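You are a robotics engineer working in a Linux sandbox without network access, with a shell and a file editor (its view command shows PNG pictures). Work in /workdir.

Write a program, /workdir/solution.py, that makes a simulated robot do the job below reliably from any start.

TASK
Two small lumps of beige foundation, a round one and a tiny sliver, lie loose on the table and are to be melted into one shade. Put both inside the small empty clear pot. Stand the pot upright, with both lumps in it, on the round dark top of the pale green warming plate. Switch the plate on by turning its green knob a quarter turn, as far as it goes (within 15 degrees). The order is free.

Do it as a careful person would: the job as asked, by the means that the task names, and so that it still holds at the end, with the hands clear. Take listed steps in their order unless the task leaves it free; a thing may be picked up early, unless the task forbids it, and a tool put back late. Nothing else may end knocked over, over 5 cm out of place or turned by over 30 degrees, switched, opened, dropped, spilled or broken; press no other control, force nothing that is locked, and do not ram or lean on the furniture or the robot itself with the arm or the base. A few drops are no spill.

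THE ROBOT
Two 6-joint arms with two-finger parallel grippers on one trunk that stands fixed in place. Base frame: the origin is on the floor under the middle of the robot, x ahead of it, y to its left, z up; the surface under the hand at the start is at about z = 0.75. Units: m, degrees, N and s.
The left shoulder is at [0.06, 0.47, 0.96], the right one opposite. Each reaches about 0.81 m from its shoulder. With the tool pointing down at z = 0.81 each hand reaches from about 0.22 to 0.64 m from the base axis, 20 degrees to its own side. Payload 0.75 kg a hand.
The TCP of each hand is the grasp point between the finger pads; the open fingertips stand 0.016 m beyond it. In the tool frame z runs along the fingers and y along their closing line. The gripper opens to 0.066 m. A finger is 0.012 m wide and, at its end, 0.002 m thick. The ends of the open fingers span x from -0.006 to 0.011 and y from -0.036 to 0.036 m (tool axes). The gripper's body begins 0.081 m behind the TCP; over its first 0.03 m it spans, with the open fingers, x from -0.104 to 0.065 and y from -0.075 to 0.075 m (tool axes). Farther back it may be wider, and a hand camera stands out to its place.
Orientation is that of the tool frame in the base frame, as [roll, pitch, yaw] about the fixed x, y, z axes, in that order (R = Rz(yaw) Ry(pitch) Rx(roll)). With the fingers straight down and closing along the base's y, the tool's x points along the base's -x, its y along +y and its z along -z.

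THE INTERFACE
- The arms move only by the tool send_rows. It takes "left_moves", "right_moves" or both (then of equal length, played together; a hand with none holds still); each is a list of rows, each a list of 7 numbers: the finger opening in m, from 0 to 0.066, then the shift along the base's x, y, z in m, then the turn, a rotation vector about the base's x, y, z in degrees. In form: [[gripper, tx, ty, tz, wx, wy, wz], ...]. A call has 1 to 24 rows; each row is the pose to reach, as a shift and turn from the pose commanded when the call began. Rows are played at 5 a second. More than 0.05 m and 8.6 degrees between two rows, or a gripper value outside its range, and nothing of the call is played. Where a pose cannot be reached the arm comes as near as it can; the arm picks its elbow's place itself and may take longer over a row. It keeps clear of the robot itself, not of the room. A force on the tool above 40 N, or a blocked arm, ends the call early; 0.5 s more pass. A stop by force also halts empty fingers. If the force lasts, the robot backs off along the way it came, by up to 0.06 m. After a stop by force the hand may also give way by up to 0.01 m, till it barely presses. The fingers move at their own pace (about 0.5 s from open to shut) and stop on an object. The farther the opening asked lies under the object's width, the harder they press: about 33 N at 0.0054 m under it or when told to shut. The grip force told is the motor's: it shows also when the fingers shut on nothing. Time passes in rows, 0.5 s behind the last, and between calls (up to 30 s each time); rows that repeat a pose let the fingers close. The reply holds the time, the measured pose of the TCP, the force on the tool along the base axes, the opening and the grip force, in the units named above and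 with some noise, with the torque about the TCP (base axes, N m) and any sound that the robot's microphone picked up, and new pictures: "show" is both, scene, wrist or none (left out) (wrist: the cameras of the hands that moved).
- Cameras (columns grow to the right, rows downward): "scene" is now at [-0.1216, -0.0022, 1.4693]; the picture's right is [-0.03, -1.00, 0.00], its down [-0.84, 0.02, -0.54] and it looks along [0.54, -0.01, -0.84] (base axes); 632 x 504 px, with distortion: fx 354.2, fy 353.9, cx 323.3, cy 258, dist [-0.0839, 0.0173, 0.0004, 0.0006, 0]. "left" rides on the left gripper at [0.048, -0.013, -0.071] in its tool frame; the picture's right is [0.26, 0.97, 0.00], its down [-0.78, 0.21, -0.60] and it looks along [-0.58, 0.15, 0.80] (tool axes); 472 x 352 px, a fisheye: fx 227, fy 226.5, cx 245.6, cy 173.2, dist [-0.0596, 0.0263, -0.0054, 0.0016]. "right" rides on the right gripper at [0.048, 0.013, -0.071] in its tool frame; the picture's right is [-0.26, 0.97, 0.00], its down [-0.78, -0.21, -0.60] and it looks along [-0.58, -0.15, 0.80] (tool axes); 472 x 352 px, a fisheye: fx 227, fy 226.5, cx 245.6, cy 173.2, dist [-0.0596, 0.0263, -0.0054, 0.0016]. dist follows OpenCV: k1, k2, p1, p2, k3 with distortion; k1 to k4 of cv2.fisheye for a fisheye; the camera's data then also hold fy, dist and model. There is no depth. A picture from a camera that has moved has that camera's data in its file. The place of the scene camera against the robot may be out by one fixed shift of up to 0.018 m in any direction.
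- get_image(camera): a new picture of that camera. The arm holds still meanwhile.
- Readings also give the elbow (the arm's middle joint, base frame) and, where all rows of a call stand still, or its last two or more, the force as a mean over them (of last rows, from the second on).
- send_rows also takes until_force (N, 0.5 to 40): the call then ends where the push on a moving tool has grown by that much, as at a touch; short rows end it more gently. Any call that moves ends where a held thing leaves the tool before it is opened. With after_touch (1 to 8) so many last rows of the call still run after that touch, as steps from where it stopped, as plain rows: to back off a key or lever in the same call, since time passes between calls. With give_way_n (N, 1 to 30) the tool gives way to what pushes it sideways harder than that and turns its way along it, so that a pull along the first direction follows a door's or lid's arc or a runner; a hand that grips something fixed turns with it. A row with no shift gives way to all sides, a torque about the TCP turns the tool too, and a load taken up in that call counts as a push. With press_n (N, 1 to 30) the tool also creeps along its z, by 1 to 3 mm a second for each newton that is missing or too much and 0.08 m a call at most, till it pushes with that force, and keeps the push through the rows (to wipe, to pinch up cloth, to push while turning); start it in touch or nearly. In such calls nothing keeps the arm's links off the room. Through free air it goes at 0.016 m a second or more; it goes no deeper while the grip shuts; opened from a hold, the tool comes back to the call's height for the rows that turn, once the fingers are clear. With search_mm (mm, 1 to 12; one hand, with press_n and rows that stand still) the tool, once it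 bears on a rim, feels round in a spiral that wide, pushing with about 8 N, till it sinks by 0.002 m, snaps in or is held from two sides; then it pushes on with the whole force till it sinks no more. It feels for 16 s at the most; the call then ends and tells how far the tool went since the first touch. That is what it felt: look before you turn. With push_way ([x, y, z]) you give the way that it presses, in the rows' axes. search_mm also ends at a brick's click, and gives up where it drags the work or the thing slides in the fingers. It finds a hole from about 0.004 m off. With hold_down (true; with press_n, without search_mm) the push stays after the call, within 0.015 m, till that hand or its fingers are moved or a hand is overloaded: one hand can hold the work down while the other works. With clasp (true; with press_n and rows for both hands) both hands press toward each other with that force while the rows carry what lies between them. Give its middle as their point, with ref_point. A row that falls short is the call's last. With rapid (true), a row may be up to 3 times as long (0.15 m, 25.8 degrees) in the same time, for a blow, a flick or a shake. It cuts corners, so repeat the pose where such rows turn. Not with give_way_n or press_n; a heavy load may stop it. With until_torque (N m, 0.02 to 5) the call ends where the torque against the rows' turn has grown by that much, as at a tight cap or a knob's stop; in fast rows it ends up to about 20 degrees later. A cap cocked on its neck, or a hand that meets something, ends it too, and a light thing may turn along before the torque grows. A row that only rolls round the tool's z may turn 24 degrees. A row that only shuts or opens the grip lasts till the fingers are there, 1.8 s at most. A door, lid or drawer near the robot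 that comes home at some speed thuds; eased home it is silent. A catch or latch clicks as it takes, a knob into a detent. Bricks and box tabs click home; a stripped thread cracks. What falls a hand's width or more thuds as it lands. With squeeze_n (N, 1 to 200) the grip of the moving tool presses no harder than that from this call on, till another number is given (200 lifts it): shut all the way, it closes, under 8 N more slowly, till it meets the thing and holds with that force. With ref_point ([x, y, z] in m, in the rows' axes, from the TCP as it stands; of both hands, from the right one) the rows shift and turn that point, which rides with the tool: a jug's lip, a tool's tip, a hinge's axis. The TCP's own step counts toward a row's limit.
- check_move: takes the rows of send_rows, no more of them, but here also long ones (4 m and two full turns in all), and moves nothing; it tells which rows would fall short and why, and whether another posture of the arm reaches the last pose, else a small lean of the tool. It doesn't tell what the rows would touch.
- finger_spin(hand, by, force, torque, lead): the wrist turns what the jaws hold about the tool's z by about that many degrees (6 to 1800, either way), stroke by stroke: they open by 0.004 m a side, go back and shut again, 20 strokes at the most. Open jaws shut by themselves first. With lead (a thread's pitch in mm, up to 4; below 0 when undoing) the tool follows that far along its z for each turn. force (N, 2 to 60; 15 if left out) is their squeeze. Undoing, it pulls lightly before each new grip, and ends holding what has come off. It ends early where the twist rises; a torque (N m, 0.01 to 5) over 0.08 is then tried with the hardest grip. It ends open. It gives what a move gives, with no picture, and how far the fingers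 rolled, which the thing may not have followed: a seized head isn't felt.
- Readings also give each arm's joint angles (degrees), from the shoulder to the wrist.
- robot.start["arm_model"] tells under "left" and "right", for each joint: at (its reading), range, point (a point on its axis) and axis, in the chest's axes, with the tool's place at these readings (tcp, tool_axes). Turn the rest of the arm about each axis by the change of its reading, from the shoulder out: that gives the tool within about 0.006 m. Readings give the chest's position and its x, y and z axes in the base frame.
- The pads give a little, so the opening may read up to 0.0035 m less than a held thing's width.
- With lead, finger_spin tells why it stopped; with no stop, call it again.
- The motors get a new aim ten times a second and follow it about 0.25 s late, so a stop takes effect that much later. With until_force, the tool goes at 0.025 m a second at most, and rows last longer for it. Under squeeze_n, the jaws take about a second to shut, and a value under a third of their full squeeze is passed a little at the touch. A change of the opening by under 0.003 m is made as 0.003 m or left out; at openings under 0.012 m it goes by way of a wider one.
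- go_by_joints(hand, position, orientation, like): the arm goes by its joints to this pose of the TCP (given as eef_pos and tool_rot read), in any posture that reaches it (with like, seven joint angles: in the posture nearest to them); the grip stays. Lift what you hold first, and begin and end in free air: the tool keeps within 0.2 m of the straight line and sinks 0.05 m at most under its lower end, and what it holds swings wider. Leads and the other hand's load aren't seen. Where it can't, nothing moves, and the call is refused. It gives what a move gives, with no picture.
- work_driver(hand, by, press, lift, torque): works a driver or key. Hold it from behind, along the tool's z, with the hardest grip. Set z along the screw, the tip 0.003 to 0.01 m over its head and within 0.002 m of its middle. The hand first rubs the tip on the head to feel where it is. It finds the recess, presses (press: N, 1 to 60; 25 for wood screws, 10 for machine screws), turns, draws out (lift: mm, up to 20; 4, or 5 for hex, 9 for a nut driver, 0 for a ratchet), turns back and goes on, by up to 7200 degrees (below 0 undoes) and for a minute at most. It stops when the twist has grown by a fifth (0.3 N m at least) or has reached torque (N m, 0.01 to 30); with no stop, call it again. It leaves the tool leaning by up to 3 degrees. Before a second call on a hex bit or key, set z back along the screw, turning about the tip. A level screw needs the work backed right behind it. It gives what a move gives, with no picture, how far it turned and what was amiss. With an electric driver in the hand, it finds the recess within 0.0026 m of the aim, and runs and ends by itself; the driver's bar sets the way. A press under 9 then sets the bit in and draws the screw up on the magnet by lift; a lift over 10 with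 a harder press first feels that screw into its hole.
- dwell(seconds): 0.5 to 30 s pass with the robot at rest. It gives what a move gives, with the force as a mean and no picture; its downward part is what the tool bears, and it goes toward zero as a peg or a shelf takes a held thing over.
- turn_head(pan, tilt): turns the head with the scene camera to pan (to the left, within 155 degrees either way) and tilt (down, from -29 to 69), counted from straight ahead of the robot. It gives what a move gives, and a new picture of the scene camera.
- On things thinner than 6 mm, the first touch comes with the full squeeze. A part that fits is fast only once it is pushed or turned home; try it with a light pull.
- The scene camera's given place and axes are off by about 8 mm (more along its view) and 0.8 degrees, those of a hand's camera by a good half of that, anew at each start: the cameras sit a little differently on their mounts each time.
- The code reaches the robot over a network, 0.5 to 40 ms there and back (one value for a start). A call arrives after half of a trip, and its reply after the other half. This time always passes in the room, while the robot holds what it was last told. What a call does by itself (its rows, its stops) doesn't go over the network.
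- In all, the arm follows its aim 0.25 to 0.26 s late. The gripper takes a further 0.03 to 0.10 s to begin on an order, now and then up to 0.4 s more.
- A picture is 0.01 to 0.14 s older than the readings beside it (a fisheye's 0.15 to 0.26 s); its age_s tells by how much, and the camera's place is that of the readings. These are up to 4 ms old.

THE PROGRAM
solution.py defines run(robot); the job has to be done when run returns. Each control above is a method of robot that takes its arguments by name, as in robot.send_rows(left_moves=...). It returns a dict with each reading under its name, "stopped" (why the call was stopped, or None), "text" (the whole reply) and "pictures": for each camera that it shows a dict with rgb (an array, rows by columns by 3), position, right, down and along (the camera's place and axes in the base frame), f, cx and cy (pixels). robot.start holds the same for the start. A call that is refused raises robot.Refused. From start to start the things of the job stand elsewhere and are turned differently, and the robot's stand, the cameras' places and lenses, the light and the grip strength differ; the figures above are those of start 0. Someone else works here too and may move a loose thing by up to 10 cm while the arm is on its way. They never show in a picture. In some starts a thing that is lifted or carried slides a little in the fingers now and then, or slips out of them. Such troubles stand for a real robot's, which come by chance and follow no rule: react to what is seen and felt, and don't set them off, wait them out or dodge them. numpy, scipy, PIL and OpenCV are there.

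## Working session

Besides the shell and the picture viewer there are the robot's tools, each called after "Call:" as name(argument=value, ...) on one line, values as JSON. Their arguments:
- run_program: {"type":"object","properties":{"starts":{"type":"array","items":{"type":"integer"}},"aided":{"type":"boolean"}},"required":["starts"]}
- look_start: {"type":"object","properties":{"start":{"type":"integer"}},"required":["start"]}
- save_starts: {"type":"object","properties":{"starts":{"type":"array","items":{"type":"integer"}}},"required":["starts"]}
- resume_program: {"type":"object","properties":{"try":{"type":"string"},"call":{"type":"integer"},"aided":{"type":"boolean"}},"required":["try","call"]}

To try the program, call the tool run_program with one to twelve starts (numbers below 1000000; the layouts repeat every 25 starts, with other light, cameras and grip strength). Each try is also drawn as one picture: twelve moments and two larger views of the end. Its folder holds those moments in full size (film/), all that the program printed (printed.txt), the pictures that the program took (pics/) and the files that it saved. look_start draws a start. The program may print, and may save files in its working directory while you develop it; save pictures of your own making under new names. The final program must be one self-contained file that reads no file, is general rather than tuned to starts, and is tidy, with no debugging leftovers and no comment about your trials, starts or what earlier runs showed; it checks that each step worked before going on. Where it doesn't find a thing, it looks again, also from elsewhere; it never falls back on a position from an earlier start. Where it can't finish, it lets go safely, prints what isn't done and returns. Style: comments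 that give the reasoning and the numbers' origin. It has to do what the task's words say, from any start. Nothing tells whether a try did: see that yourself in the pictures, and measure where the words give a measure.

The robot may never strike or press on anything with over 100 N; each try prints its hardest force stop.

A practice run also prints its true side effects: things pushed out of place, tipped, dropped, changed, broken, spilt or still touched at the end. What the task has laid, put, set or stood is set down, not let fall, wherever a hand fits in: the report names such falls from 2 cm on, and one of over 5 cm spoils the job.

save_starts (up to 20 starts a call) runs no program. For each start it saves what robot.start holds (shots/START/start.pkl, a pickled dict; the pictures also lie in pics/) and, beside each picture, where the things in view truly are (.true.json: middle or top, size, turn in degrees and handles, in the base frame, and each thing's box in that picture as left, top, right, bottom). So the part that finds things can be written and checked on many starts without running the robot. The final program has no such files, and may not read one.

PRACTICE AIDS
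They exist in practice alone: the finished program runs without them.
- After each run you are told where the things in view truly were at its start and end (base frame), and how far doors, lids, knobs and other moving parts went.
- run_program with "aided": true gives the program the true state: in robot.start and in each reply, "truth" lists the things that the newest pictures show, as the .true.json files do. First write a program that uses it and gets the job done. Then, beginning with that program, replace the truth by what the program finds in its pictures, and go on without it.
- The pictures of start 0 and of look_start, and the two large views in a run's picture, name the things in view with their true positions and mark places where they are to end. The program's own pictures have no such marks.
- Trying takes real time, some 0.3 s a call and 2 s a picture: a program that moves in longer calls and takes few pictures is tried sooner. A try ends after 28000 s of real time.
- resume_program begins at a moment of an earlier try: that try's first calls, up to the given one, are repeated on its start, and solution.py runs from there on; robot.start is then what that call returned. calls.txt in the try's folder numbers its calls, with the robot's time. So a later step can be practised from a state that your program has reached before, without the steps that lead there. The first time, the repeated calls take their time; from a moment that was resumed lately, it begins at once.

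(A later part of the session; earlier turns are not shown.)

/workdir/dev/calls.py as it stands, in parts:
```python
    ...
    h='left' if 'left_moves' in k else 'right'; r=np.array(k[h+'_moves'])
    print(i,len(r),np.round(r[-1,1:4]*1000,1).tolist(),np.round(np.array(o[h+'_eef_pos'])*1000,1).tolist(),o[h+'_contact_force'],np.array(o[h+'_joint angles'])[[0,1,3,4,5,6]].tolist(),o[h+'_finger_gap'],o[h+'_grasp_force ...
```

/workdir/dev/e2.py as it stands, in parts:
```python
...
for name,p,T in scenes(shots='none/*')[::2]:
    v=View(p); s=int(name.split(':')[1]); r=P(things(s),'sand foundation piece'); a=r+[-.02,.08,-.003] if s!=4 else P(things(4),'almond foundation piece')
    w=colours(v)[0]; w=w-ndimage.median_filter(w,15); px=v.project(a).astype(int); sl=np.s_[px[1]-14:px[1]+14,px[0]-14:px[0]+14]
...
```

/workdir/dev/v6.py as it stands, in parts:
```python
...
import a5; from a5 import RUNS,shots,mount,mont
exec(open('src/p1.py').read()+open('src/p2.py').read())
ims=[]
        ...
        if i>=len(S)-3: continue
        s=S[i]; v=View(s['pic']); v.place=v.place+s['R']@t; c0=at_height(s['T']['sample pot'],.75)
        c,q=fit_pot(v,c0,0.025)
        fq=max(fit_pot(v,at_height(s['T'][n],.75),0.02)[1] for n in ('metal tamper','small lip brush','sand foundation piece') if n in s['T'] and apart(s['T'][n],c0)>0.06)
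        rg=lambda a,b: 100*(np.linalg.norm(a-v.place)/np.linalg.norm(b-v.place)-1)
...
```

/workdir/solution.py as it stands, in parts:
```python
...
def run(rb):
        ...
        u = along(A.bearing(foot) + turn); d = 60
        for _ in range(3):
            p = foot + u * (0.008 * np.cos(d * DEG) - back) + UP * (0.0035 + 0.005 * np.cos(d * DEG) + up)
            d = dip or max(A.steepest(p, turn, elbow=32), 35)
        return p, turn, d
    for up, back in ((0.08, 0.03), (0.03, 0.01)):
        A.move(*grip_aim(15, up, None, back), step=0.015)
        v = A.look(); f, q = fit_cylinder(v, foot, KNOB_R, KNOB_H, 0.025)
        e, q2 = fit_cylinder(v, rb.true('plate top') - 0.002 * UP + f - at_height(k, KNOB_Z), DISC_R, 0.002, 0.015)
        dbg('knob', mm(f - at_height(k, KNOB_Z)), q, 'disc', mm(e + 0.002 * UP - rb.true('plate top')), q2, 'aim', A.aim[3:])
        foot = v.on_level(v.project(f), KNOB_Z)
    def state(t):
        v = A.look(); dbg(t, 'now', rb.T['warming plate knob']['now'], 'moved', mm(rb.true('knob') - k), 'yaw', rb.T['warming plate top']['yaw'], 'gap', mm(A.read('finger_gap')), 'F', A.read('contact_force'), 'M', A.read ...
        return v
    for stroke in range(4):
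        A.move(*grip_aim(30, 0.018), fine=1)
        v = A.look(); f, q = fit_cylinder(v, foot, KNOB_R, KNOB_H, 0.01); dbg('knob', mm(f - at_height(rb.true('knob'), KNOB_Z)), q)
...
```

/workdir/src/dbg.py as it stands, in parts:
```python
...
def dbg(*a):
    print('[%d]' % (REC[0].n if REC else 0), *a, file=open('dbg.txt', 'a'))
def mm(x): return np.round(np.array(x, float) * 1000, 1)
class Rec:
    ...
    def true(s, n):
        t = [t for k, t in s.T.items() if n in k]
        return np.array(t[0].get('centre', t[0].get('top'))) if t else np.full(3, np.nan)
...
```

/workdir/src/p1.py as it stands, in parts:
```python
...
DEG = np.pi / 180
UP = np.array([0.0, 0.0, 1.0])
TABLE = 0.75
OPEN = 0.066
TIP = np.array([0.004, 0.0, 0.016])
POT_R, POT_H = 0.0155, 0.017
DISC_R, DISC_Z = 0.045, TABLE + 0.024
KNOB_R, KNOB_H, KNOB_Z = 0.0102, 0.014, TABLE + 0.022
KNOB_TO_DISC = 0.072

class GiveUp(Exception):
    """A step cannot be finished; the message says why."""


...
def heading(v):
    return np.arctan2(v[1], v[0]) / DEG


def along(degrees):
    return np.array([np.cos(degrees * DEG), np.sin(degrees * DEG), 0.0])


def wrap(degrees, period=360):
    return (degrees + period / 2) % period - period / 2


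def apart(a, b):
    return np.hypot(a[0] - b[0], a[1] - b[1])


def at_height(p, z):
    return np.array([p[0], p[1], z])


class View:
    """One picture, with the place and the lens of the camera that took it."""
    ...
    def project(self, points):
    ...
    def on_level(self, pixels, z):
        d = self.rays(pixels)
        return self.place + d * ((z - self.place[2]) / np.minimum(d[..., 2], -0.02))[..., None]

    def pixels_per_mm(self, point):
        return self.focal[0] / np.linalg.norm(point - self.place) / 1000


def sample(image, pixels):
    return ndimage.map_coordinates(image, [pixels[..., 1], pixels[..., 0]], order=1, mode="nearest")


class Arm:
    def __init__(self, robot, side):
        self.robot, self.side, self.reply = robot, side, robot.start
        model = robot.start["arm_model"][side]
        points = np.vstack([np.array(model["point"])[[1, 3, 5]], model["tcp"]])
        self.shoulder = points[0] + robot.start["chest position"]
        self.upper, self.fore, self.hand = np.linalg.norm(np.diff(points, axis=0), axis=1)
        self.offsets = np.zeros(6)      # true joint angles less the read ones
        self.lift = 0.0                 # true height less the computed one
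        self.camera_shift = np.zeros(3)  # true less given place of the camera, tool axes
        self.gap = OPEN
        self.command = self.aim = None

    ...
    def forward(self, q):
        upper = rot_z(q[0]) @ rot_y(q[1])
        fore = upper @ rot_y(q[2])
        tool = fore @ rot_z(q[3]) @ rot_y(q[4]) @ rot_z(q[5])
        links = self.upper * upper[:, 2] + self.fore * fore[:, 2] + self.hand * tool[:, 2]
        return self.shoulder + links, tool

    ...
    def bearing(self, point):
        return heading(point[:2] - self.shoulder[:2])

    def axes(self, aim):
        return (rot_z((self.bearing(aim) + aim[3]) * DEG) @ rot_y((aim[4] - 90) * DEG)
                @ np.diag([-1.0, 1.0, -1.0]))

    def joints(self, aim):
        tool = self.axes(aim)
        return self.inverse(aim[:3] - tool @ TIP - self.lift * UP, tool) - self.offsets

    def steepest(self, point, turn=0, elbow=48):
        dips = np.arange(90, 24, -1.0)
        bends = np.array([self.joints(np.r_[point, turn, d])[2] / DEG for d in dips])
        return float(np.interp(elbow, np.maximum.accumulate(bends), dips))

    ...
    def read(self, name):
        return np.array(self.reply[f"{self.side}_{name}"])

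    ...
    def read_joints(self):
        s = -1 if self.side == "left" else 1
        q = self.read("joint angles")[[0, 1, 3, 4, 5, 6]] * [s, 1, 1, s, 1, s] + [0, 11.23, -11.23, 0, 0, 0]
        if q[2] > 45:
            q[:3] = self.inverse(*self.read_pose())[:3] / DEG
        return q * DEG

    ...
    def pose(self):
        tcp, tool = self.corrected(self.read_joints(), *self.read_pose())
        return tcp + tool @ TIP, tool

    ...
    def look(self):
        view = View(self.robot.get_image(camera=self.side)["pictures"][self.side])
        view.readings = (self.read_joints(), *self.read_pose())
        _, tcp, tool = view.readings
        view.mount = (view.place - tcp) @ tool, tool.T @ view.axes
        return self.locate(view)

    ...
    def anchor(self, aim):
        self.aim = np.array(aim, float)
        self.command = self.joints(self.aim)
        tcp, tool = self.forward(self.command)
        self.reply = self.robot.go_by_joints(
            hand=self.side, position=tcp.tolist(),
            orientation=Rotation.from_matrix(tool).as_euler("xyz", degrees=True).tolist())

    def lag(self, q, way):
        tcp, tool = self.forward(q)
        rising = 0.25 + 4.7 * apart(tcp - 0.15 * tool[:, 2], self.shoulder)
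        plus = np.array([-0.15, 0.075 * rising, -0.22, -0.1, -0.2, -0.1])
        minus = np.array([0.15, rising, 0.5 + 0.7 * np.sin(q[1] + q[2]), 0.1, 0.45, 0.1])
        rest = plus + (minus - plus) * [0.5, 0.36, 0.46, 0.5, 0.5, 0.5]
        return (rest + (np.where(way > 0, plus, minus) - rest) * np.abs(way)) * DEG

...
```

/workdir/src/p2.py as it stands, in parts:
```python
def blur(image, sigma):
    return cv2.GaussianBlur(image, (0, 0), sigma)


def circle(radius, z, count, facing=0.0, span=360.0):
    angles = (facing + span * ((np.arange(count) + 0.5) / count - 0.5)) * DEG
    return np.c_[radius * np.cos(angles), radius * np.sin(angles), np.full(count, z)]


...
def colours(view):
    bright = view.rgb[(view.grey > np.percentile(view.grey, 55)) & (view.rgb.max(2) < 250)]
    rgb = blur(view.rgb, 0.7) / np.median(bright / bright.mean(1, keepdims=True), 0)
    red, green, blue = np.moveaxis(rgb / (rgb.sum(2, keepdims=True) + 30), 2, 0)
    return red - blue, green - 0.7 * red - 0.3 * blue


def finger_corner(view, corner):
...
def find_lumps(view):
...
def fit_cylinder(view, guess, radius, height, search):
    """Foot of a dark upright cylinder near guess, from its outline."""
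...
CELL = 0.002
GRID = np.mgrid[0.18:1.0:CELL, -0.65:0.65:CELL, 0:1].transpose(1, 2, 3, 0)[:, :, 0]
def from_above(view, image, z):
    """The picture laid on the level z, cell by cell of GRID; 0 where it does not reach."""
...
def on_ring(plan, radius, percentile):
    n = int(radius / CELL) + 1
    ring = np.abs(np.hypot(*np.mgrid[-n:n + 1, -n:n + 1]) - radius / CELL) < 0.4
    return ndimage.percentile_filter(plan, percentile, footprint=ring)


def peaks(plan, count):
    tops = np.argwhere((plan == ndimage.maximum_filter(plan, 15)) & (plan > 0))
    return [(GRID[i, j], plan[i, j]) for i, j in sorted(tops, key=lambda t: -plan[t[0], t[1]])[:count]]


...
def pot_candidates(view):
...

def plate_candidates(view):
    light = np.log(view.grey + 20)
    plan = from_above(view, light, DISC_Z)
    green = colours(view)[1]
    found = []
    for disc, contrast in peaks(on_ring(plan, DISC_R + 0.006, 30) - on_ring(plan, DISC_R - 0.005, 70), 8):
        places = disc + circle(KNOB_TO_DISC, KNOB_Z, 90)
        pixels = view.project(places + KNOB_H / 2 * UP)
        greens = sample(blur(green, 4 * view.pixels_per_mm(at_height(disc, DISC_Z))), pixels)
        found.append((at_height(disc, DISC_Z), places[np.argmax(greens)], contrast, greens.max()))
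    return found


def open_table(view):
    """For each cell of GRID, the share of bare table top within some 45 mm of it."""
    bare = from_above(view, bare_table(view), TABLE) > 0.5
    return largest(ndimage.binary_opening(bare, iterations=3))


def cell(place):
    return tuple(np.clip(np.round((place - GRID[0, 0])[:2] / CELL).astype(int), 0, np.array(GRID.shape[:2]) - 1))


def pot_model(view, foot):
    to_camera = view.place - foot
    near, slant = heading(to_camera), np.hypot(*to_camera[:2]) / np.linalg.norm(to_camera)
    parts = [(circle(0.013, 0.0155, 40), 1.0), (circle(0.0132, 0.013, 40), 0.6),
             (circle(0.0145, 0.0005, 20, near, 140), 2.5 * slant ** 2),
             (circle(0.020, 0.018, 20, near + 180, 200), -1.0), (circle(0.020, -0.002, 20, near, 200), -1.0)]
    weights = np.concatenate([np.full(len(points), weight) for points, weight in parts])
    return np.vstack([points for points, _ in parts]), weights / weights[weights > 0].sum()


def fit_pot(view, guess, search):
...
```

View /workdir/dev/v.png

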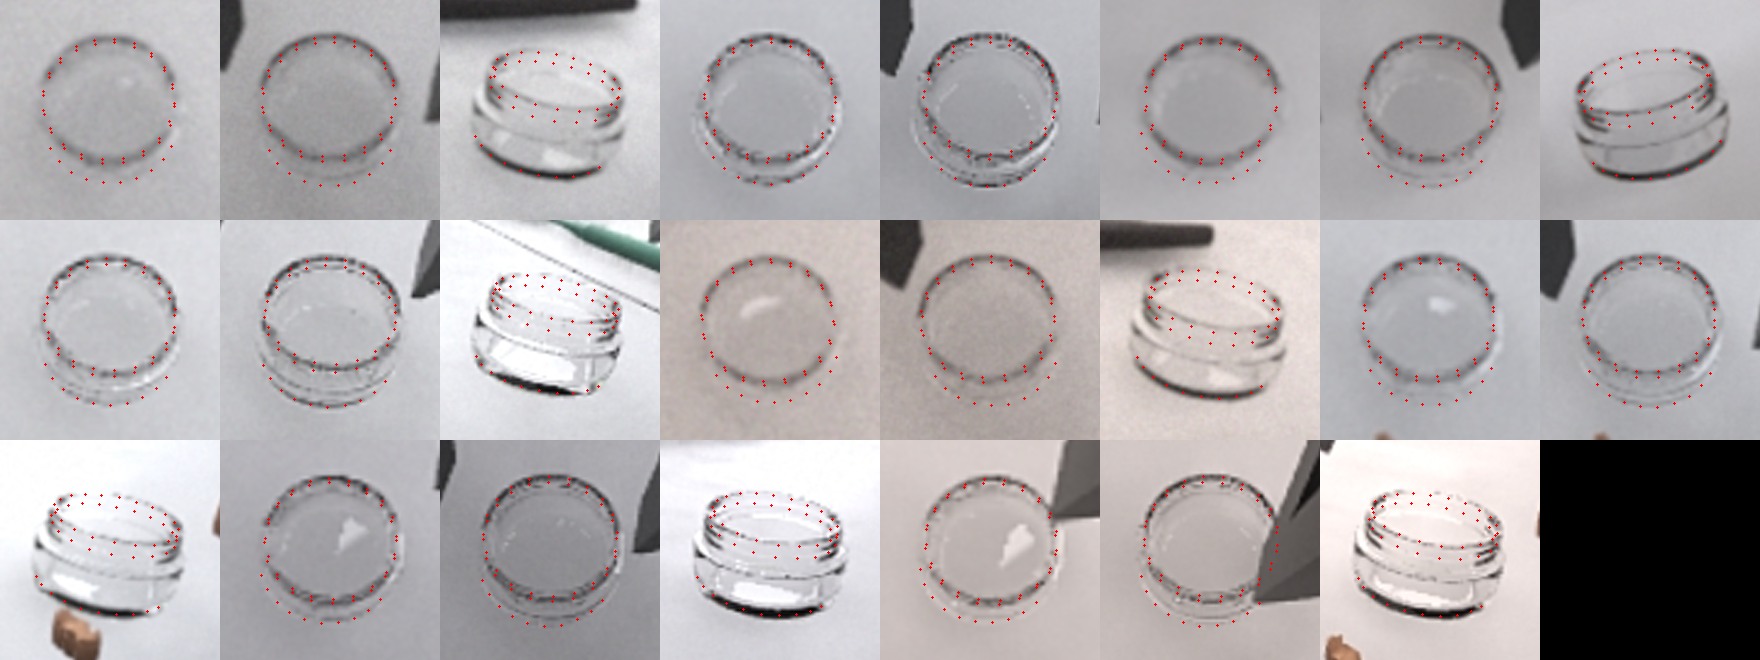

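```bash
cd /workdir && python3 - <<'E'
s=open('src/p1.py').read()
s=s.replace('''class GiveUp(Exception):
    """A step cannot be finished; the message says why."""
''','''class Setback(Exception):
    """A step did not work out; the message says what was seen or felt."""
''')
s=s.replace("KNOB_Z = 0.0102","KNOB_Z = 0.0103")
s=s.replace('''        self.gap = OPEN
''','''        self.lag_error = np.zeros((2, 6))  # learnt, for joints turning forth and back
        self.gap = OPEN
''')
a=s.index('    def lag(self'); 
s=s[:a]+'''    def lag(self, q, way=0):
        tcp, tool = self.forward(q)
        rising = 0.3 + 4.7 * apart(tcp - 0.15 * tool[:, 2], self.shoulder)
        forth, back = self.lag_error + DEG * np.array([
            [-0.15, 0.1 * rising, -0.1, -0.1, -0.15, -0.1],
            [0.15, rising, 0.25 + 0.7 * np.sin(q[1] + q[2]), 0.1, 0.4, 0.1]])
        rest = forth + (back - forth) * [0.5, 0.36, 0.46, 0.5, 0.5, 0.5]
        return rest + (np.where(way > 0, forth, back) - rest) * np.abs(way)

    def rows(self, commands):
        p0, r0 = self.forward(self.command)
        return {f"{self.side}_moves": [
            np.r_[self.gap, p - p0, Rotation.from_matrix(r @ r0.T).as_rotvec() / DEG].tolist()
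            for p, r in map(self.forward, commands)]}

    def allows(self, aim):
        return "fall short" not in self.robot.check_move(**self.rows([self.joints(aim)]))["text"]

    def send(self, commands, **options):
        steps, q = [], self.command
        for c in commands:
            (p0, r0), (p1, r1) = self.forward(q), self.forward(c)
            n = 1 + int(max(np.linalg.norm(p1 - p0) / 0.045,
                            Rotation.from_matrix(r1 @ r0.T).magnitude() / (8 * DEG)))
            steps += list(np.linspace(q, c, n + 1)[1:])
            q = c
        for first in range(0, len(steps), 24):
            part = steps[first:first + 24]
            self.reply = self.robot.send_rows(**self.rows(part), **options)
            self.command = part[-1]
            if self.reply["stopped"] or "out of reach" in self.reply["text"]:
                dbg('!!', self.reply['stopped'], self.reply['text'][:300])
                self.command = self.read_joints()
                self.adopt()
                raise Setback(f"a move ended early: {self.reply['stopped'] or 'out of reach'}")

    def follow(self, path, free=True):
        way, last, commands = np.zeros(6), self.read_joints(), []
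        for q in path:
            moves = np.abs(q - last) > DEG * np.array([0.06, 0.06, 0.09, 0.25, 0.15, 0.25])
            way, last = np.where(moves, np.sign(q - last), way), np.where(moves, q, last)
            commands.append(q - self.lag(q, way))
        self.send(commands + [commands[-1]] * 2 + [path[-1] - self.lag(path[-1])])
        if free:
            miss = np.clip(self.read_joints() - path[-1], -0.4 * DEG, 0.4 * DEG)
            self.lag_error = np.clip(self.lag_error + 0.4 * miss * [way > 0, way < 0], -DEG, DEG)

    def move(self, point, turn=None, dip=None, elbow=None, step=0.03, fine=False, free=True):
        aim = np.r_[point, self.aim[3] if turn is None else turn, self.aim[4] if dip is None else dip]
        way = aim - self.aim
        n = 1 + int(max(np.linalg.norm(way[:3]) / step, np.abs(way[3:]).max() / 6))
        aims = [self.aim + way * share for share in (*np.arange(1, n) / n, 1 - 0.4 / n, 1 - 0.1 / n, 1)]
        if elbow:
            aims = [np.r_[a[:4], self.steepest(a[:3], a[3], elbow)] for a in aims]
        self.follow([self.joints(a) for a in aims], free)
        self.aim = aims[-1]
        for _ in range(4 * fine):
            miss = self.tip() - point
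            if np.hypot(*miss[:2]) < 0.0012 and abs(miss[2]) < 0.0007:
                break
            self.follow([self.joints(self.aim)], free)

    def grip(self, gap, squeeze=200):
        self.gap = gap
        self.send([self.command] * 3, squeeze_n=squeeze)
        return self.opening()

    def opening(self):
        return float(self.read("finger_gap"))

    def touch_down(self, depth=0.025):
        q = self.read_joints()
        lower = np.array([0, 1, 0, 0, 0, 0])
        heights = [self.tip()[2]]
        while len(heights) < 5 or heights[-4] - heights[-1] > 0.0015:
            if heights[0] - heights[-1] > depth:
                self.adopt()
                raise Setback("nothing was felt under the hand")
            q = q + lower * 0.0015 / apart(self.aim, self.shoulder)
            self.send([q - self.lag(q, lower)])
            heights.append(self.tip()[2])
        dbg('touch', mm(heights))
        q = self.read_joints()
        self.send([q - self.lag(q)])
        self.aim[2] = heights[-1]
        return heights[-1]

    def fold(self):
        q = self.read_joints()
        if q[2] < 46 * DEG:
            bend = 50 * DEG - q[2]
            raised = q - [0, 0.7 * bend, 0, 0, 0, 0]
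            self.follow(np.linspace(q, raised, 6)[1:])
            self.follow(np.linspace(raised, raised + [0, 0, bend, 0, 0, 0], 6)[1:])
            self.adopt()

    def adopt(self):
        tip, tool = self.pose()
        facing = heading(tool[:, 1]) - 90
        dip = np.arctan2(-tool[2, 2], tool[:, 2] @ along(facing)) / DEG
        self.aim = np.r_[tip, wrap(facing - self.bearing(tip)), dip]
'''
open('src/p1.py','w').write(s)

s=open('src/p2.py').read()
a=s.index('def plate_candidates'); b=s.index('def open_table')
s=s[:a]+'''def find_plate(view):
    light = from_above(view, np.log(view.grey + 20), DISC_Z)
    green = blur(colours(view)[1], 1.3)
    best, found = 0.0015, None
    for disc, contrast in peaks(on_ring(light, DISC_R + 0.006, 30) - on_ring(light, DISC_R - 0.005, 70), 8):
        knobs = disc + circle(KNOB_TO_DISC, KNOB_Z, 90)
        greens = sample(green, view.project(knobs + KNOB_H / 2 * UP))
        score = min(contrast, 0.2) * greens.max()
        if score > best and greens.max() > 0.013:
            best, found = score, (at_height(disc, DISC_Z), knobs[np.argmax(greens)])
    return found


def pointer_heading(view, knob):
    """Where the white line on the knob's top points."""
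    angles = np.arange(0, 360, 2.0)
    out, side = np.array([along(a) for a in angles]), np.array([along(a + 90) for a in angles])
    line = knob + KNOB_H * UP + np.linspace(0.002, 0.009, 12)[:, None, None] * out
    grey = np.array([sample(view.grey, view.project(line + shift * side))
                     for shift in np.linspace(-0.003, 0.003, 25)])
    ridge = grey[8:-8] - np.maximum(grey[:-16], grey[16:])
    score = np.sqrt(np.clip(ridge, 0, None)).mean(1).max(0)
    return angles[np.argmax(ndimage.gaussian_filter1d(score, 3, mode="wrap"))]


def beige_at(view, place, radius):
    """Area and middle of what is beige within radius of the line of sight to place."""
    frame = np.linalg.svd((place - view.place)[None])[2][1:]
    grid = np.mgrid[-radius:radius:0.0005, -radius:radius:0.0005].reshape(2, -1).T
    pixels = view.project(place + grid[np.hypot(*grid.T) < radius] @ frame)
    pixels = pixels[sample(colours(view)[0], pixels) > 0.06]
    return len(pixels) * 0.25, view.on_level(pixels.mean(0), place[2]) if len(pixels) else place


'''+s[b:]
s=s.replace("circle(0.013, 0.0155, 40), 1.0), (circle(0.0132","circle(0.0127, 0.0155, 40), 1.0), (circle(0.0129")
open('src/p2.py','w').write(s)
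E
cat > src/p3.py <<'E'


LUMPS = ("sliver", "round")
RADIUS = {"sliver": 0.005, "round": 0.0075, "pot": POT_R}
TRAVEL_Z = TABLE + 0.085
HIGH_Z = TABLE + 0.125


class Job:
    def __init__(self, robot):
        self.robot = robot
        self.arms = [Arm(robot, side) for side in ("left", "right")]
        self.arm = None
        self.places = {}
        self.disc = self.knob = self.room = None
        self.scene_shift = np.zeros(3)
        self.calibrated = self.switched_on = self.on_plate = False
        self.in_pot = set()
        self.pull_left = 0.042
        self.sliver_heading = 0.0

    # Looking round.

    def park(self, arm):
        arm.anchor([0.28, arm.shoulder[1], 1.04, 0, 90])

    def scene(self, pan):
        view = View(self.robot.turn_head(pan=pan, tilt=50)["pictures"]["scene"])
        view.place += self.scene_shift
        return view

    def survey(self):
        for arm in [self.arm] if self.arm else self.arms:
            self.park(arm)
        wanted = {"plate", *LUMPS, *([] if self.on_plate else ["pot"])} - self.in_pot
        seen = {}
        for pan in (0, 22, -22):
            view = self.scene(pan)
            bare = open_table(view)
            openness = ndimage.uniform_filter(bare * 1.0, 45)
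            ranked = [(lump["clear"] * openness[cell(lump["place"])] - 0.45, lump["kind"], lump["place"])
                      for lump in find_lumps(view)]
            ranked += [(score * openness[cell(place)] - 0.09, "pot", at_height(place, TABLE))
                       for place, score in pot_candidates(view) if score > 0.17]
            for margin, name, place in sorted(ranked, key=lambda r: -r[0]):
                if margin > 0:
                    seen.setdefault(name, place)
            if pan == 0:
                for name, place in seen.items():
                    bare |= np.linalg.norm((GRID - place)[..., :2], axis=-1) < RADIUS[name] + 0.016
                self.room = ndimage.distance_transform_edt(ndimage.binary_closing(bare, iterations=2)) * CELL
            plate = find_plate(view)
            if plate:
                seen.setdefault("plate", plate)
            if wanted <= set(seen):
                break
        dbg('survey', pan, {k: mm(v).round().tolist() for k, v in seen.items()})
        if "plate" in seen:
            disc, knob = seen.pop("plate")
            if self.disc is None or apart(disc, self.disc) > 0.025 or not self.switched_on:
                self.disc, self.knob = disc, knob
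        self.places.update({name: place for name, place in seen.items() if name in wanted})
        if self.disc is None:
            raise Setback("the warming plate is not to be seen")
        self.arm = self.arm or min(self.arms, key=lambda arm: apart(arm.shoulder, self.disc))
        return seen

    def go_above(self, place, z, turn=0, beyond=0.0):
        arm = self.arm
        point = at_height(place, z) + beyond * along(arm.bearing(place) + turn)
        if arm.aim[2] < z - 0.02:
            arm.move(at_height(arm.aim, z))
        arm.move(point, turn, arm.steepest(point, turn))

    def spot(self, view, name, near, within=0.15):
        if name == "pot":
            found = [(score - apart(place, near), place) for place, score in pot_candidates(view)
                     if score > 0.15 and apart(place, near) < within]
            if not found:
                return None
            foot, quality = fit_pot(view, at_height(max(found, key=lambda f: f[0])[1], TABLE), 0.005)
            dbg('pot', ['%.2f' % f[0] for f in found], '%.2f' % quality, mm(foot))
            return at_height(view.on_level(view.project(foot + 0.014 * UP), TABLE + 0.014), TABLE)
        found = [lump for lump in find_lumps(view) if lump["kind"] == name and apart(lump["place"], near) < within]
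        if not found:
            return None
        lump = max(found, key=lambda lump: lump["clear"] - 3 * apart(lump["place"], near))
        if name == "sliver":
            outline = view.on_level(lump["pixels"], lump["place"][2])[:, :2]
            smear = 0.006 * (view.place - lump["place"])[:2] / (view.place - lump["place"])[2]
            self.sliver_heading = heading(np.linalg.eigh(np.cov(outline.T) - np.outer(smear, smear) / 12)[1][:, 1])
        dbg(name, mm(lump['place']), mm(lump['size']), '%.2f' % lump['clear'], '%.0f' % self.sliver_heading)
        return lump["place"]

    def locate(self, name, z=TRAVEL_Z):
        """Stand over a thing and measure its place; if it is gone, look round from higher up."""
        home = self.places.get(name, np.array([0.33, self.arm.shoulder[1] / 5, TABLE]))
        lookouts = [(home, z)] + [(home + shift, HIGH_Z) for shift in circle(0.08, 0, 5)]
        for place, height in lookouts[:1 if self.arm.gap == 0 else None]:
            if place is not home and (place[0] < 0.22 or apart(place, self.arm.shoulder) > 0.66):
                continue
            for _ in range(3):
                self.go_above(place, height, beyond=0.015)
                view = self.arm.look()
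                expected, place, height = place, self.spot(view, name, place), z
                if place is None:
                    break
                if apart(place, expected) < 0.012:
                    self.places[name] = place
                    return view
        raise Setback(f"the {name} is not where it was")

    # Calibration.

    def calibrate_camera(self):
        arm = self.arm
        view = arm.look()
        corners = np.array([[0.009, side * arm.opening() / 2, TIP[2]] for side in (-1, 1)])
        seen = [finger_corner(view, corner) for corner in corners]

        def miss(shift):
            arm.camera_shift = shift / 1000
            return (arm.locate(view).project(view.tcp + corners @ view.tool.T) - seen).ravel()

        fit = optimize.least_squares(miss, np.zeros(3))
        dbg('cam', fit.x, fit.fun)
        good = np.abs(fit.fun).max() < 2.5 and np.linalg.norm(fit.x) < 15
        arm.camera_shift = fit.x / 1000 * good
        return good

    def calibrate(self):
        arm = self.arm
        self.locate("round", HIGH_Z)
        place = self.places["round"]
        arm.grip(OPEN)
        for turn in (-40, -80, 0, 40, 80):
            self.go_above(place, TRAVEL_Z, turn * np.sign(arm.shoulder[1]))
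            if self.calibrate_camera():
                break
        arm.grip(0.04)
        sights = []
        for turn, dip, distance in ((-70, 90, 0.06), (-60, 62, 0.10), (0, 62, 0.10), (60, 62, 0.10),
                                    (70, 90, 0.06), (0, 90, 0.12), (0, 90, 0.03)):
            dip = min(dip, arm.steepest(place + distance * UP, turn))
            point = place - distance * arm.axes(np.r_[place, turn, dip])[:, 2]
            if arm.joints(np.r_[point, turn, dip])[2] < 44 * DEG:
                turn /= 2
                dip = min(dip, arm.steepest(place + distance * UP, turn))
                point = place - distance * arm.axes(np.r_[place, turn, dip])[:, 2]
            arm.move(point, turn, dip)
            view = arm.look()
            lumps = [lump for lump in find_lumps(view) if lump["kind"] == "round" and apart(lump["place"], place) < 0.035]
            sights += [(view, lump["pixel"]) for lump in lumps[:1]]

        def miss(x):
            arm.offsets, arm.lift = np.r_[0, x[:5]] * DEG, x[5] / 1000
            self.places["round"] = mark = place + np.r_[x[6:], 0] / 1000
            errors = [(arm.locate(v).project(mark) - pixel) / v.pixels_per_mm(mark) for v, pixel in sights]
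            return np.r_[np.ravel(errors) / 0.6, (x[:6] - [-0.7, 0, 0, 0, 0, 0]) / [0.8, 0.6, 2.5, 1.5, 1.5, 3]]

        fit = optimize.least_squares(miss, np.zeros(8), loss="soft_l1", f_scale=2)
        dbg('offsets', fit.x, fit.fun[:-6] * 0.6)
        if len(sights) < 5 or np.sqrt(np.mean(miss(fit.x) ** 2)) > 2.5:
            miss(np.zeros(8))
            raise Setback("the views of the round lump do not agree")
        self.calibrated = True
        measured = self.places["round"]
        shift = at_height(measured - self.survey().get("round", measured), 0)
        dbg('shift', mm(shift), 'true', mm(measured - self.robot.true('sand foundation piece')))
        if np.linalg.norm(shift) < 0.04:
            self.scene_shift = shift
            self.survey()

    # The plate and its knob.

    def measure_plate(self, search):
        view = self.arm.look()
        knob, knob_quality = fit_cylinder(view, self.knob, KNOB_R, KNOB_H, search)
        green = sample(colours(view)[1], view.project(knob + circle(0.005, 0.005, 12))).mean()
        disc, disc_quality = fit_cylinder(view, self.disc - 0.002 * UP + knob - self.knob, DISC_R, 0.002, 0.016)
        t = self.robot.true
        dbg('knob', mm(knob - t('knob') + .007 * UP), '%.2f %.3f' % (knob_quality, green), 'disc', mm(disc + .002 * UP - t('plate top')), '%.2f' % disc_quality, mm(apart(knob, disc)))
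        if knob_quality < 0.4 or green < 0.012 or disc_quality < 0.25 or abs(apart(knob, disc) - KNOB_TO_DISC) > 0.012:
            raise Setback("the warming plate is not where it was")
        level = (knob[2] + disc[2]) / 2
        self.knob = view.on_level(view.project(knob), level)
        self.disc = view.on_level(view.project(disc), level) + 0.002 * UP
        turned = wrap(heading(self.disc - self.knob) + 153 - pointer_heading(view, knob))
        dbg('turned %.0f' % turned, self.robot.T.get('warming plate knob', {}).get('now'), self.robot.T.get('warming plate top', {}).get('yaw'), mm(t('plate top')))
        return turned

    def view_plate(self):
        arm = self.arm
        point = at_height(self.knob, HIGH_Z) - 0.03 * along(arm.bearing(self.knob))
        if arm.aim[2] < HIGH_Z - 0.01:
            arm.move(at_height(arm.aim, HIGH_Z))
        arm.move(point, 0, min(arm.steepest(point, 0, self.knob_elbow()), 70))
        return self.measure_plate(0.035)

    def knob_elbow(self):
        arm = self.arm
        if arm.steepest(self.knob_grip(32), 32) > 65:
            return 48
        point = self.knob_grip(2)
        return next((elbow for elbow in (32, 34, 36) if arm.joints(np.r_[point, 2, arm.steepest(point, 2, elbow)])[1] < 80 * DEG), 38)

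    def knob_grip(self, turn):
        """Where the fingertips go so that the knob's axis passes through the pads, just above the housing."""
        slant = np.cos(self.arm.steepest(self.knob, turn, 34) * DEG)
        return self.knob + 0.007 * slant * along(self.arm.bearing(self.knob) + turn) + (0.004 + 0.005 * slant) * UP

    def work_knob(self, first, last, pull=0.0, squeeze=12):
        arm, elbow = self.arm, self.knob_elbow()
        arm.move(self.knob_grip(first) + 0.035 * UP, first, elbow=elbow)
        self.measure_plate(0.015)
        arm.move(self.knob_grip(first) + 0.015 * UP, elbow=elbow, step=0.01)
        arm.move(self.knob_grip(first), elbow=elbow, step=0.006, fine=True)
        dbg('knob grip', first, last, mm(pull), 'e', elbow, 'dip %.0f' % arm.aim[4], mm(arm.tip() - arm.aim[:3]))
        if abs(arm.grip(0, squeeze) - 2 * KNOB_R) > 0.004:
            raise Setback("the fingers did not close on the knob")
        self.knob, self.disc = (p - pull * along(arm.bearing(self.knob)) for p in (self.knob, self.disc))
        arm.move(self.knob_grip(last), last, elbow=elbow, step=0.004, free=False)
        arm.grip(0.036)
        arm.move(arm.aim[:3] + 0.06 * UP, elbow=elbow, step=0.015)
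        return self.measure_plate(0.02)

    def draw_plate(self, distance):
        distance = min(distance, self.pull_left)
        if distance > 0.006:
            before = self.disc
            turned = self.work_knob(6, 6, distance, squeeze=25)
            self.pull_left -= max(apart(before, self.disc), distance / 2)
            return turned

    def switch_on(self):
        arm = self.arm
        arm.grip(0.036)
        turned = self.view_plate()
        trails_clockwise = wrap(heading(self.disc - self.knob) - arm.bearing(self.knob)) > 0
        self.draw_plate(max(apart(self.knob, arm.shoulder) - 0.715,
                            (apart(self.disc, arm.shoulder) - 0.745) * trails_clockwise))
        squeeze, at_stop = 12, False
        for _ in range(9):
            widest = next((t for t in (32, 27, 22) if arm.steepest(self.knob_grip(t), t, self.knob_elbow()) > 37), 17)
            stroke = np.clip(100 - turned, 12, widest - 2)
            before, turned = turned, self.work_knob(2 + stroke, 2, squeeze=squeeze)
            at_stop = turned > 80 and before + stroke > 97
            if at_stop:
                break
            if turned - before < stroke / 2:
                squeeze = min(2 * squeeze, 33)
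        self.draw_plate(apart(self.disc, arm.shoulder) - 0.745)
        arm.fold()
        if not at_stop:
            raise Setback(f"the knob stands at {turned:.0f} degrees")
        self.switched_on = True

    # Picking up and setting down on the table.

    def clearance(self, points, name):
        """How far the nearest other thing is from these points on the table."""
        others = [other for other in self.places if other != name and other not in self.in_pot]
        return min(min([self.room[cell(p)]] + [apart(p, self.places[o]) - RADIUS[o] for o in others]) for p in points)

    def finger_room(self, name, place, turn):
        across = along(self.arm.bearing(place) + turn + 90)
        return self.clearance([place + across * side * (RADIUS[name] + 0.016) for side in (-1, 1)], name)

    def best_turn(self, name):
        arm, place = self.arm, at_height(self.places[name], TABLE)

        def cost(turn):
            askew = abs(wrap(arm.bearing(place) + turn - self.sliver_heading, 180)) if name == "sliver" else 0
            return 0.2 * abs(turn) + askew + 4000 * max(0.022 - self.finger_room(name, place, turn), 0)

        for turn in sorted(range(-90, 91, 10), key=cost):
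            dip = arm.steepest(place + 0.03 * UP, turn)
            if dip > 45 and arm.allows(np.r_[place - 0.01 * UP, turn, dip]):
                return turn, dip
        raise Setback(f"the {name} is out of reach")

    def holds(self, name):
        if name == "sliver":
            area = beige_at(self.arm.look(), self.arm.tip() + 0.002 * UP, 0.007)[0]
            dbg('held area', area)
            return area > 4
        return self.arm.opening() > RADIUS[name]

    def pick(self, name, turn, dip):
        arm = self.arm
        slant = np.cos(dip * DEG)
        floor = TABLE + 0.005 * slant
        place = self.places[name]
        beyond = along(arm.bearing(place) + turn) * slant * (0.007 if name == "pot" else 0.004)
        arm.grip(2 * RADIUS[name] + 0.018)
        arm.move(at_height(place + beyond, max(arm.aim[2], TRAVEL_Z)), turn, dip)
        arm.move(at_height(place + beyond, floor + 0.035))
        view = arm.look()
        if name == "pot" and self.in_pot:
            area, seen = beige_at(view, at_height(place, TABLE + 0.008), 0.012)
            dbg('pot check', area, mm(seen - place))
            if area < 10:
                place = None
        else:
            place = self.spot(view, name, place, 0.012)
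        if place is None:
            raise Setback(f"the {name} is not where it was")
        arm.move(at_height(place + beyond, floor + 0.022), step=0.01, fine=True)
        arm.move(at_height(place + beyond, floor + 0.005), step=0.008)
        felt = arm.touch_down() - floor
        if felt > 0.009:
            raise Setback(f"a finger came down on something beside the {name}")
        if dip > 70:
            arm.lift -= felt
            arm.aim[2] -= felt
        else:
            floor += felt
        if name != "pot":
            area, place = beige_at(arm.look(), place, RADIUS[name] + 0.007)
            dbg('down', area, mm(place - arm.tip()))
            if area < 10:
                raise Setback(f"the {name} is not between the fingers")
        self.places[name] = place
        arm.move(at_height(place + beyond, floor + 0.0012), fine=True)
        gap = arm.grip(0, 12 if name == "pot" else 4)
        dbg('grip', name, turn, '%.0f' % dip, mm(gap), arm.read('grasp_force'), mm(arm.tip() - arm.aim[:3]))
        arm.move(at_height(arm.aim, floor + 0.03), step=0.01)
        dbg('lifted', mm(arm.opening()), arm.read('grasp_force'))
        if not self.holds(name):
            raise Setback(f"the {name} did not come up")

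    def carry(self, point, dip=None):
        """Move a held thing as low as what lies on the way allows."""
        arm = self.arm
        if min(self.room[cell(p)] for p in np.linspace(arm.aim[:3], point, 30)) < 0.02:
            arm.move(at_height(arm.aim, TABLE + 0.068), step=0.015)
            arm.move(at_height(point, TABLE + 0.068), dip=dip, step=0.02)
        arm.move(point, dip=dip, step=0.02)

    def set_pot_down(self, place):
        arm = self.arm
        slant = np.cos(arm.aim[4] * DEG)
        point = place + along(arm.bearing(place) + arm.aim[3]) * 0.007 * slant + 0.005 * slant * UP
        arm.move(point + 0.012 * UP, step=0.008)
        felt = arm.touch_down() - point[2]
        dbg('set down', mm(felt), mm(arm.tip() - point), mm(arm.opening()), arm.read_joints() / DEG)
        arm.grip(0.048)
        self.places["pot"] = place
        arm.fold()
        arm.move(at_height(arm.aim, max(arm.aim[2], place[2] + 0.07)), step=0.015)

    def suits_pot(self, place, dip):
        """Whether the pot can be taken from there with the hand in line with the arm at this dip."""
        arm = self.arm
        behind = [place - d * along(arm.bearing(place)) for d in np.arange(0.04, 0.14 if dip < 55 else 0.05, 0.02)]
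        return (self.finger_room("pot", place, 0) > 0.008 and self.clearance(behind, "pot") > 0.015
                and arm.allows(np.r_[at_height(place, TABLE - 0.008), 0, dip]))

    def shift_pot(self):
        """Take the pot to the nearest roomy part of the table."""
        arm, pot = self.arm, self.places["pot"]
        spots = [at_height(p, TABLE) for p in GRID[::5, ::5][self.room[::5, ::5] > 0.045]
                 if p[0] > 0.325 and 0.36 < apart(p, arm.shoulder) < 0.54 and self.clearance([p], "pot") > 0.05]
        spots.sort(key=lambda p: apart(p, pot))
        spot = next((p for p in spots if self.suits_pot(p, self.plate_stance()[1])), None)
        if spot is None:
            raise Setback("there is no room to move the pot to")
        turn, dip = self.best_turn("pot")
        dbg('shift pot', mm(spot))
        self.pick("pot", turn, min(dip, arm.steepest(spot + 0.03 * UP, turn)))
        self.carry(at_height(spot, arm.aim[2]))
        self.set_pot_down(spot)

    # The lumps.

    def look_into_pot(self):
        view = self.locate("pot")
        area, middle = beige_at(view, self.places["pot"] + 0.006 * UP, 0.013)
        dbg('in pot', area, mm(middle - self.places["pot"]))
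        if area > 110:
            self.in_pot.add("round")
        else:
            self.in_pot = {"sliver"} if area > 10 else set()
        return middle - self.places["pot"]

    def fill_pot(self):
        arm = self.arm
        for _ in range(6):
            off_middle = at_height(self.look_into_pot(), 0)
            name = next((name for name in LUMPS if name not in self.in_pot), None)
            if name is None:
                return
            self.locate(name)
            if apart(self.places[name], self.places["pot"]) < 0.048:
                self.locate("pot")
                self.shift_pot()
                continue
            self.pick(name, *self.best_turn(name))
            arm.move(at_height(arm.aim, TABLE + 0.045), step=0.015)
            self.locate("pot", TABLE + 0.045)
            target = self.places["pot"]
            if name == "sliver":
                target = target + 0.003 * along(arm.bearing(target) + 90)
            elif self.in_pot:
                target = target - 0.0015 * along(heading(off_middle))
            slant = np.cos(arm.aim[4] * DEG)
            target = target + 0.004 * slant * along(arm.bearing(target))
            arm.move(target + (POT_H + 0.012) * UP, step=0.01, fine=True)
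            arm.move(target + (POT_H + 0.001 + 0.005 * slant) * UP, step=0.005, fine=True)
            dbg('release', mm(arm.tip() - arm.aim[:3]), mm(arm.opening())); arm.look()
            dbg('true', mm(self.robot.true('sand foundation piece' if name == 'round' else 'almond foundation piece') - self.robot.true('sample pot')))
            arm.grip(arm.opening() + 0.009)
            arm.move(at_height(arm.aim, TRAVEL_Z), step=0.015)
            arm.grip(0.04)
        raise Setback("the lumps do not stay in the pot")

    # The pot onto the plate.

    def plate_stance(self):
        """The point of the disc nearest its middle that the hand can serve, and the dip for it."""
        arm = self.arm
        out = along(arm.bearing(self.disc))
        for short in np.arange(0, 0.027, 0.002):
            point = self.disc + (0.005 - short) * out
            dip = min(arm.steepest(point), arm.steepest(point + 0.045 * UP))
            if dip < 60:
                dip = max(min(arm.steepest(point, 0, 32), 60), 38)
            q = arm.joints(np.r_[point, 0, dip])
            if q[1] < 80.5 * DEG and q[2] > 30 * DEG:
                return self.disc - short * out, dip
        self.switched_on = False
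        raise Setback("the warming plate is out of reach")

    def put_pot_on_plate(self):
        arm = self.arm
        dip = min(self.plate_stance()[1], arm.steepest(self.places["pot"] + 0.06 * UP))
        if not self.suits_pot(self.places["pot"], dip):
            self.shift_pot()
            self.locate("pot")
            dip = min(self.plate_stance()[1], arm.steepest(self.places["pot"] + 0.06 * UP))
        self.pick("pot", 0, dip)
        arm.move(at_height(arm.aim, TABLE + 0.068), step=0.015)
        arm.move(self.plate_stance()[0] + 0.045 * UP, step=0.015)
        view = arm.look()
        disc, quality = fit_cylinder(view, self.disc - 0.002 * UP, DISC_R, 0.002, 0.012)
        dbg('disc', mm(disc + 0.002 * UP - self.disc), '%.2f' % quality)
        if quality < 0.25 or apart(disc, self.disc) > 0.012:
            raise Setback("the warming plate is not where it was")
        self.set_pot_down(self.plate_stance()[0])
        self.on_plate = True

    def check(self):
        turned = self.view_plate()
        area, middle = beige_at(self.arm.look(), self.places["pot"] + 0.008 * UP, 0.016)
        dbg('check', area, mm(middle - self.disc), 'true', mm(self.robot.true('sample pot') - self.robot.true('plate top')))
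        self.arm.fold()
        self.survey()

    def withdraw(self):
        arm = self.arm
        if arm.gap == 0:
            arm.grip(min(arm.opening() + 0.016, OPEN))
        arm.fold()
        arm.move(at_height(arm.aim, max(arm.aim[2], HIGH_Z)))

    def attempt(self):
        self.survey()
        if not self.calibrated:
            self.calibrate()
        if not self.switched_on:
            self.switch_on()
        if not self.on_plate:
            self.fill_pot()
            self.put_pot_on_plate()
        self.check()


def run(robot):
    job = Job(robot)
    for _ in range(3):
        try:
            job.attempt()
            return
        except Setback as setback:
            print(setback)
            dbg('SETBACK', setback)
            job.withdraw()
E
cat > build.sh <<'E'
cat src/p1.py src/p2.py src/p3.py src/dbg.py > solution.py && python3 -m py_compile solution.py
E
sh build.sh
```

```text
(no output)
```

Call:
run_program(starts=[0,3], aided=true)

```text
start 0: the program ran to its end; ended at 346 s after 454 calls; force stops 0; side effects: none; picture: runs/010_start0/film.png
truly, at the start (base frame, m): almond foundation piece middle [0.269, 0.1, 0.753]; sample pot middle [0.365, 0.198, 0.758], turned -40.0 degrees; sand foundation piece middle [0.289, 0.02, 0.756]; warming plate top [0.769, 0.229, 0.774], turned -108.0 degrees; warming plate knob middle [0.698, 0.218, 0.779], turned to 0.0 degrees (shut 0.0, open 90.0); green cosmetic spatula middle [0.489, -0.067, 0.756], turned 6.0 degrees; foundation brush middle [0.435, 0.203, 0.757], turned 88.0 degrees; small lip brush middle [0.465, 0.191, 0.754], turned 93.0 degrees; metal tamper middle [0.525, 0.12, 0.775], turned -90.0 degrees; brush cup middle [0.75, 0.38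, 0.795], turned -90.0 degrees
truly, at the end (base frame, m): almond foundation piece middle [0.368, 0.194, 0.755]; sample pot middle [0.365, 0.198, 0.758], turned -40.0 degrees; sand foundation piece middle [0.453, 0.253, 0.759]; warming plate top [0.761, 0.227, 0.774], turned -110.0 degrees; warming plate knob middle [0.69, 0.218, 0.779], turned to 89.5 degrees (shut 0.0, open 90.0); foundation brush middle [0.435, 0.203, 0.757], turned 88.0 degrees; green cosmetic spatula middle [0.489, -0.067, 0.756], turned 6.0 degrees; small lip brush middle [0.466, 0.19, 0.754], turned 92.0 degrees; metal tamper middle [0.525, 0.12, 0.775], turned -90.0 degrees; cocoa foundation stick middle [0.63, -0.456, 0.784], turned 90.0 degrees; chestnut foundation stick middle [0.627, -0.415, 0.784], turned 90.0 degrees; amber foundation stick middle [0.623, -0.379, 0.784], turned 90.0 degrees
truly, parts that move: warming plate knob turns from 0 (shut) to 90 (open) degrees: 0 at the start, 0 to 90 on the way, 89.5 at the end; amber foundation slides from 0 (shut) to 15 (open) mm: -0 at the start, -0 to -0 on the way, -0 at the end; palette lid turns from 0 (shut) to 175 (open) degrees: -0 at the start, -0 to -0 on the way, -0 at the end; sand foundation slides from 0 (shut) to 15 (open) mm: -0 at the start, -0 to -0 on the way, -0 at the end; sand stick twist base turns from 0 (shut) to 900 (open) degrees: -0 at the start, -0 to -0 on the way, -0 at the end; top organiser drawer slides from 0 (shut) to 90 (open) mm: 0 at the start, 0 to 0 on the way, 0 at the end; middle organiser drawer slides from 0 (shut) to 90 (open) mm: 0 at the start, 0 to 0 on the way, 0 at the end; bottom organiser drawer slides from 0 (shut) to 90 (open) mm: 0 at the start, 0 to 0 on the way, 0 at the end
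the sliver did not come up
there is no room to move the pot to
the round is not where it was

start 3: the program ran to its end; ended at 1105 s after 968 calls; force stops 0; side effects: none; picture: runs/010_start3/film.png
truly, at the start (base frame, m): almond foundation piece middle [0.319, 0.1, 0.753]; sample pot middle [0.263, 0.076, 0.758], turned -145.0 degrees; sand foundation piece middle [0.339, 0.02, 0.756]; warming plate top [0.819, 0.229, 0.774], turned -179.0 degrees; warming plate knob middle [0.785, 0.292, 0.779], turned to 0.0 degrees (shut 0.0, open 90.0); foundation brush middle [0.485, 0.203, 0.757], turned 88.0 degrees; green cosmetic spatula middle [0.539, -0.067, 0.756], turned 6.0 degrees; small lip brush middle [0.516, 0.19, 0.754], turned 93.0 degrees; metal tamper middle [0.575, 0.12, 0.775], turned -90.0 degrees; palette lid middle [0.69, -0.1, 0.762], turned to -0.0 degrees (shut 0.0, open 175.0); white work board middle [0.62, -0.245, 0.751], turned -88.0 degrees; black makeup palette middle [0.69, -0.1, 0.756], turned -89.0 degrees; sand foundation stick middle [0.663, -0.228, 0.784], turned 90.0 degrees; sand cream pan middle [0.712, -0.073, 0.756], turned -90.0 degrees
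truly, at the end (base frame, m): almond foundation piece middle [0.482, 0.362, 0.765]; sample pot middle [0.467, 0.363, 0.758], turned -96.0 degrees; sand foundation piece middle [0.339, 0.02, 0.756]; warming plate top [0.776, 0.25, 0.774], turned -174.0 degrees; warming plate knob middle [0.737, 0.31, 0.779], turned to 90.0 degrees (shut 0.0, open 90.0); foundation brush middle [0.485, 0.203, 0.757], turned 88.0 degrees; small lip brush middle [0.516, 0.19, 0.754], turned 93.0 degrees; metal tamper middle [0.575, 0.12, 0.775], turned -90.0 degrees; warming plate middle [0.774, 0.263, 0.762], turned -174.0 degrees; brush cup middle [0.8, 0.38, 0.795], turned -90.0 degrees; warming plate cord middle [0.861, 0.23, 0.759]
truly, parts that move: warming plate knob turns from 0 (shut) to 90 (open) degrees: 0 at the start, 0 to 90 on the way, 90 at the end; palette lid turns from 0 (shut) to 175 (open) degrees: -0 at the start, -0 to -0 on the way, -0 at the end; sand foundation slides from 0 (shut) to 15 (open) mm: -0 at the start, -0 to -0 on the way, -0 at the end; sand stick twist base turns from 0 (shut) to 900 (open) degrees: -0 at the start, -0 to -0 on the way, -0 at the end; top organiser drawer slides from 0 (shut) to 90 (open) mm: 0 at the start, 0 to 0 on the way, 0 at the end; middle organiser drawer slides from 0 (shut) to 90 (open) mm: 0 at the start, 0 to 0 on the way, 0 at the end; bottom organiser drawer slides from 0 (shut) to 90 (open) mm: 0 at the start, 0 to 0 on the way, 0 at the end
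the lumps do not stay in the pot
the lumps do not stay in the pot
the lumps do not stay in the pot
```

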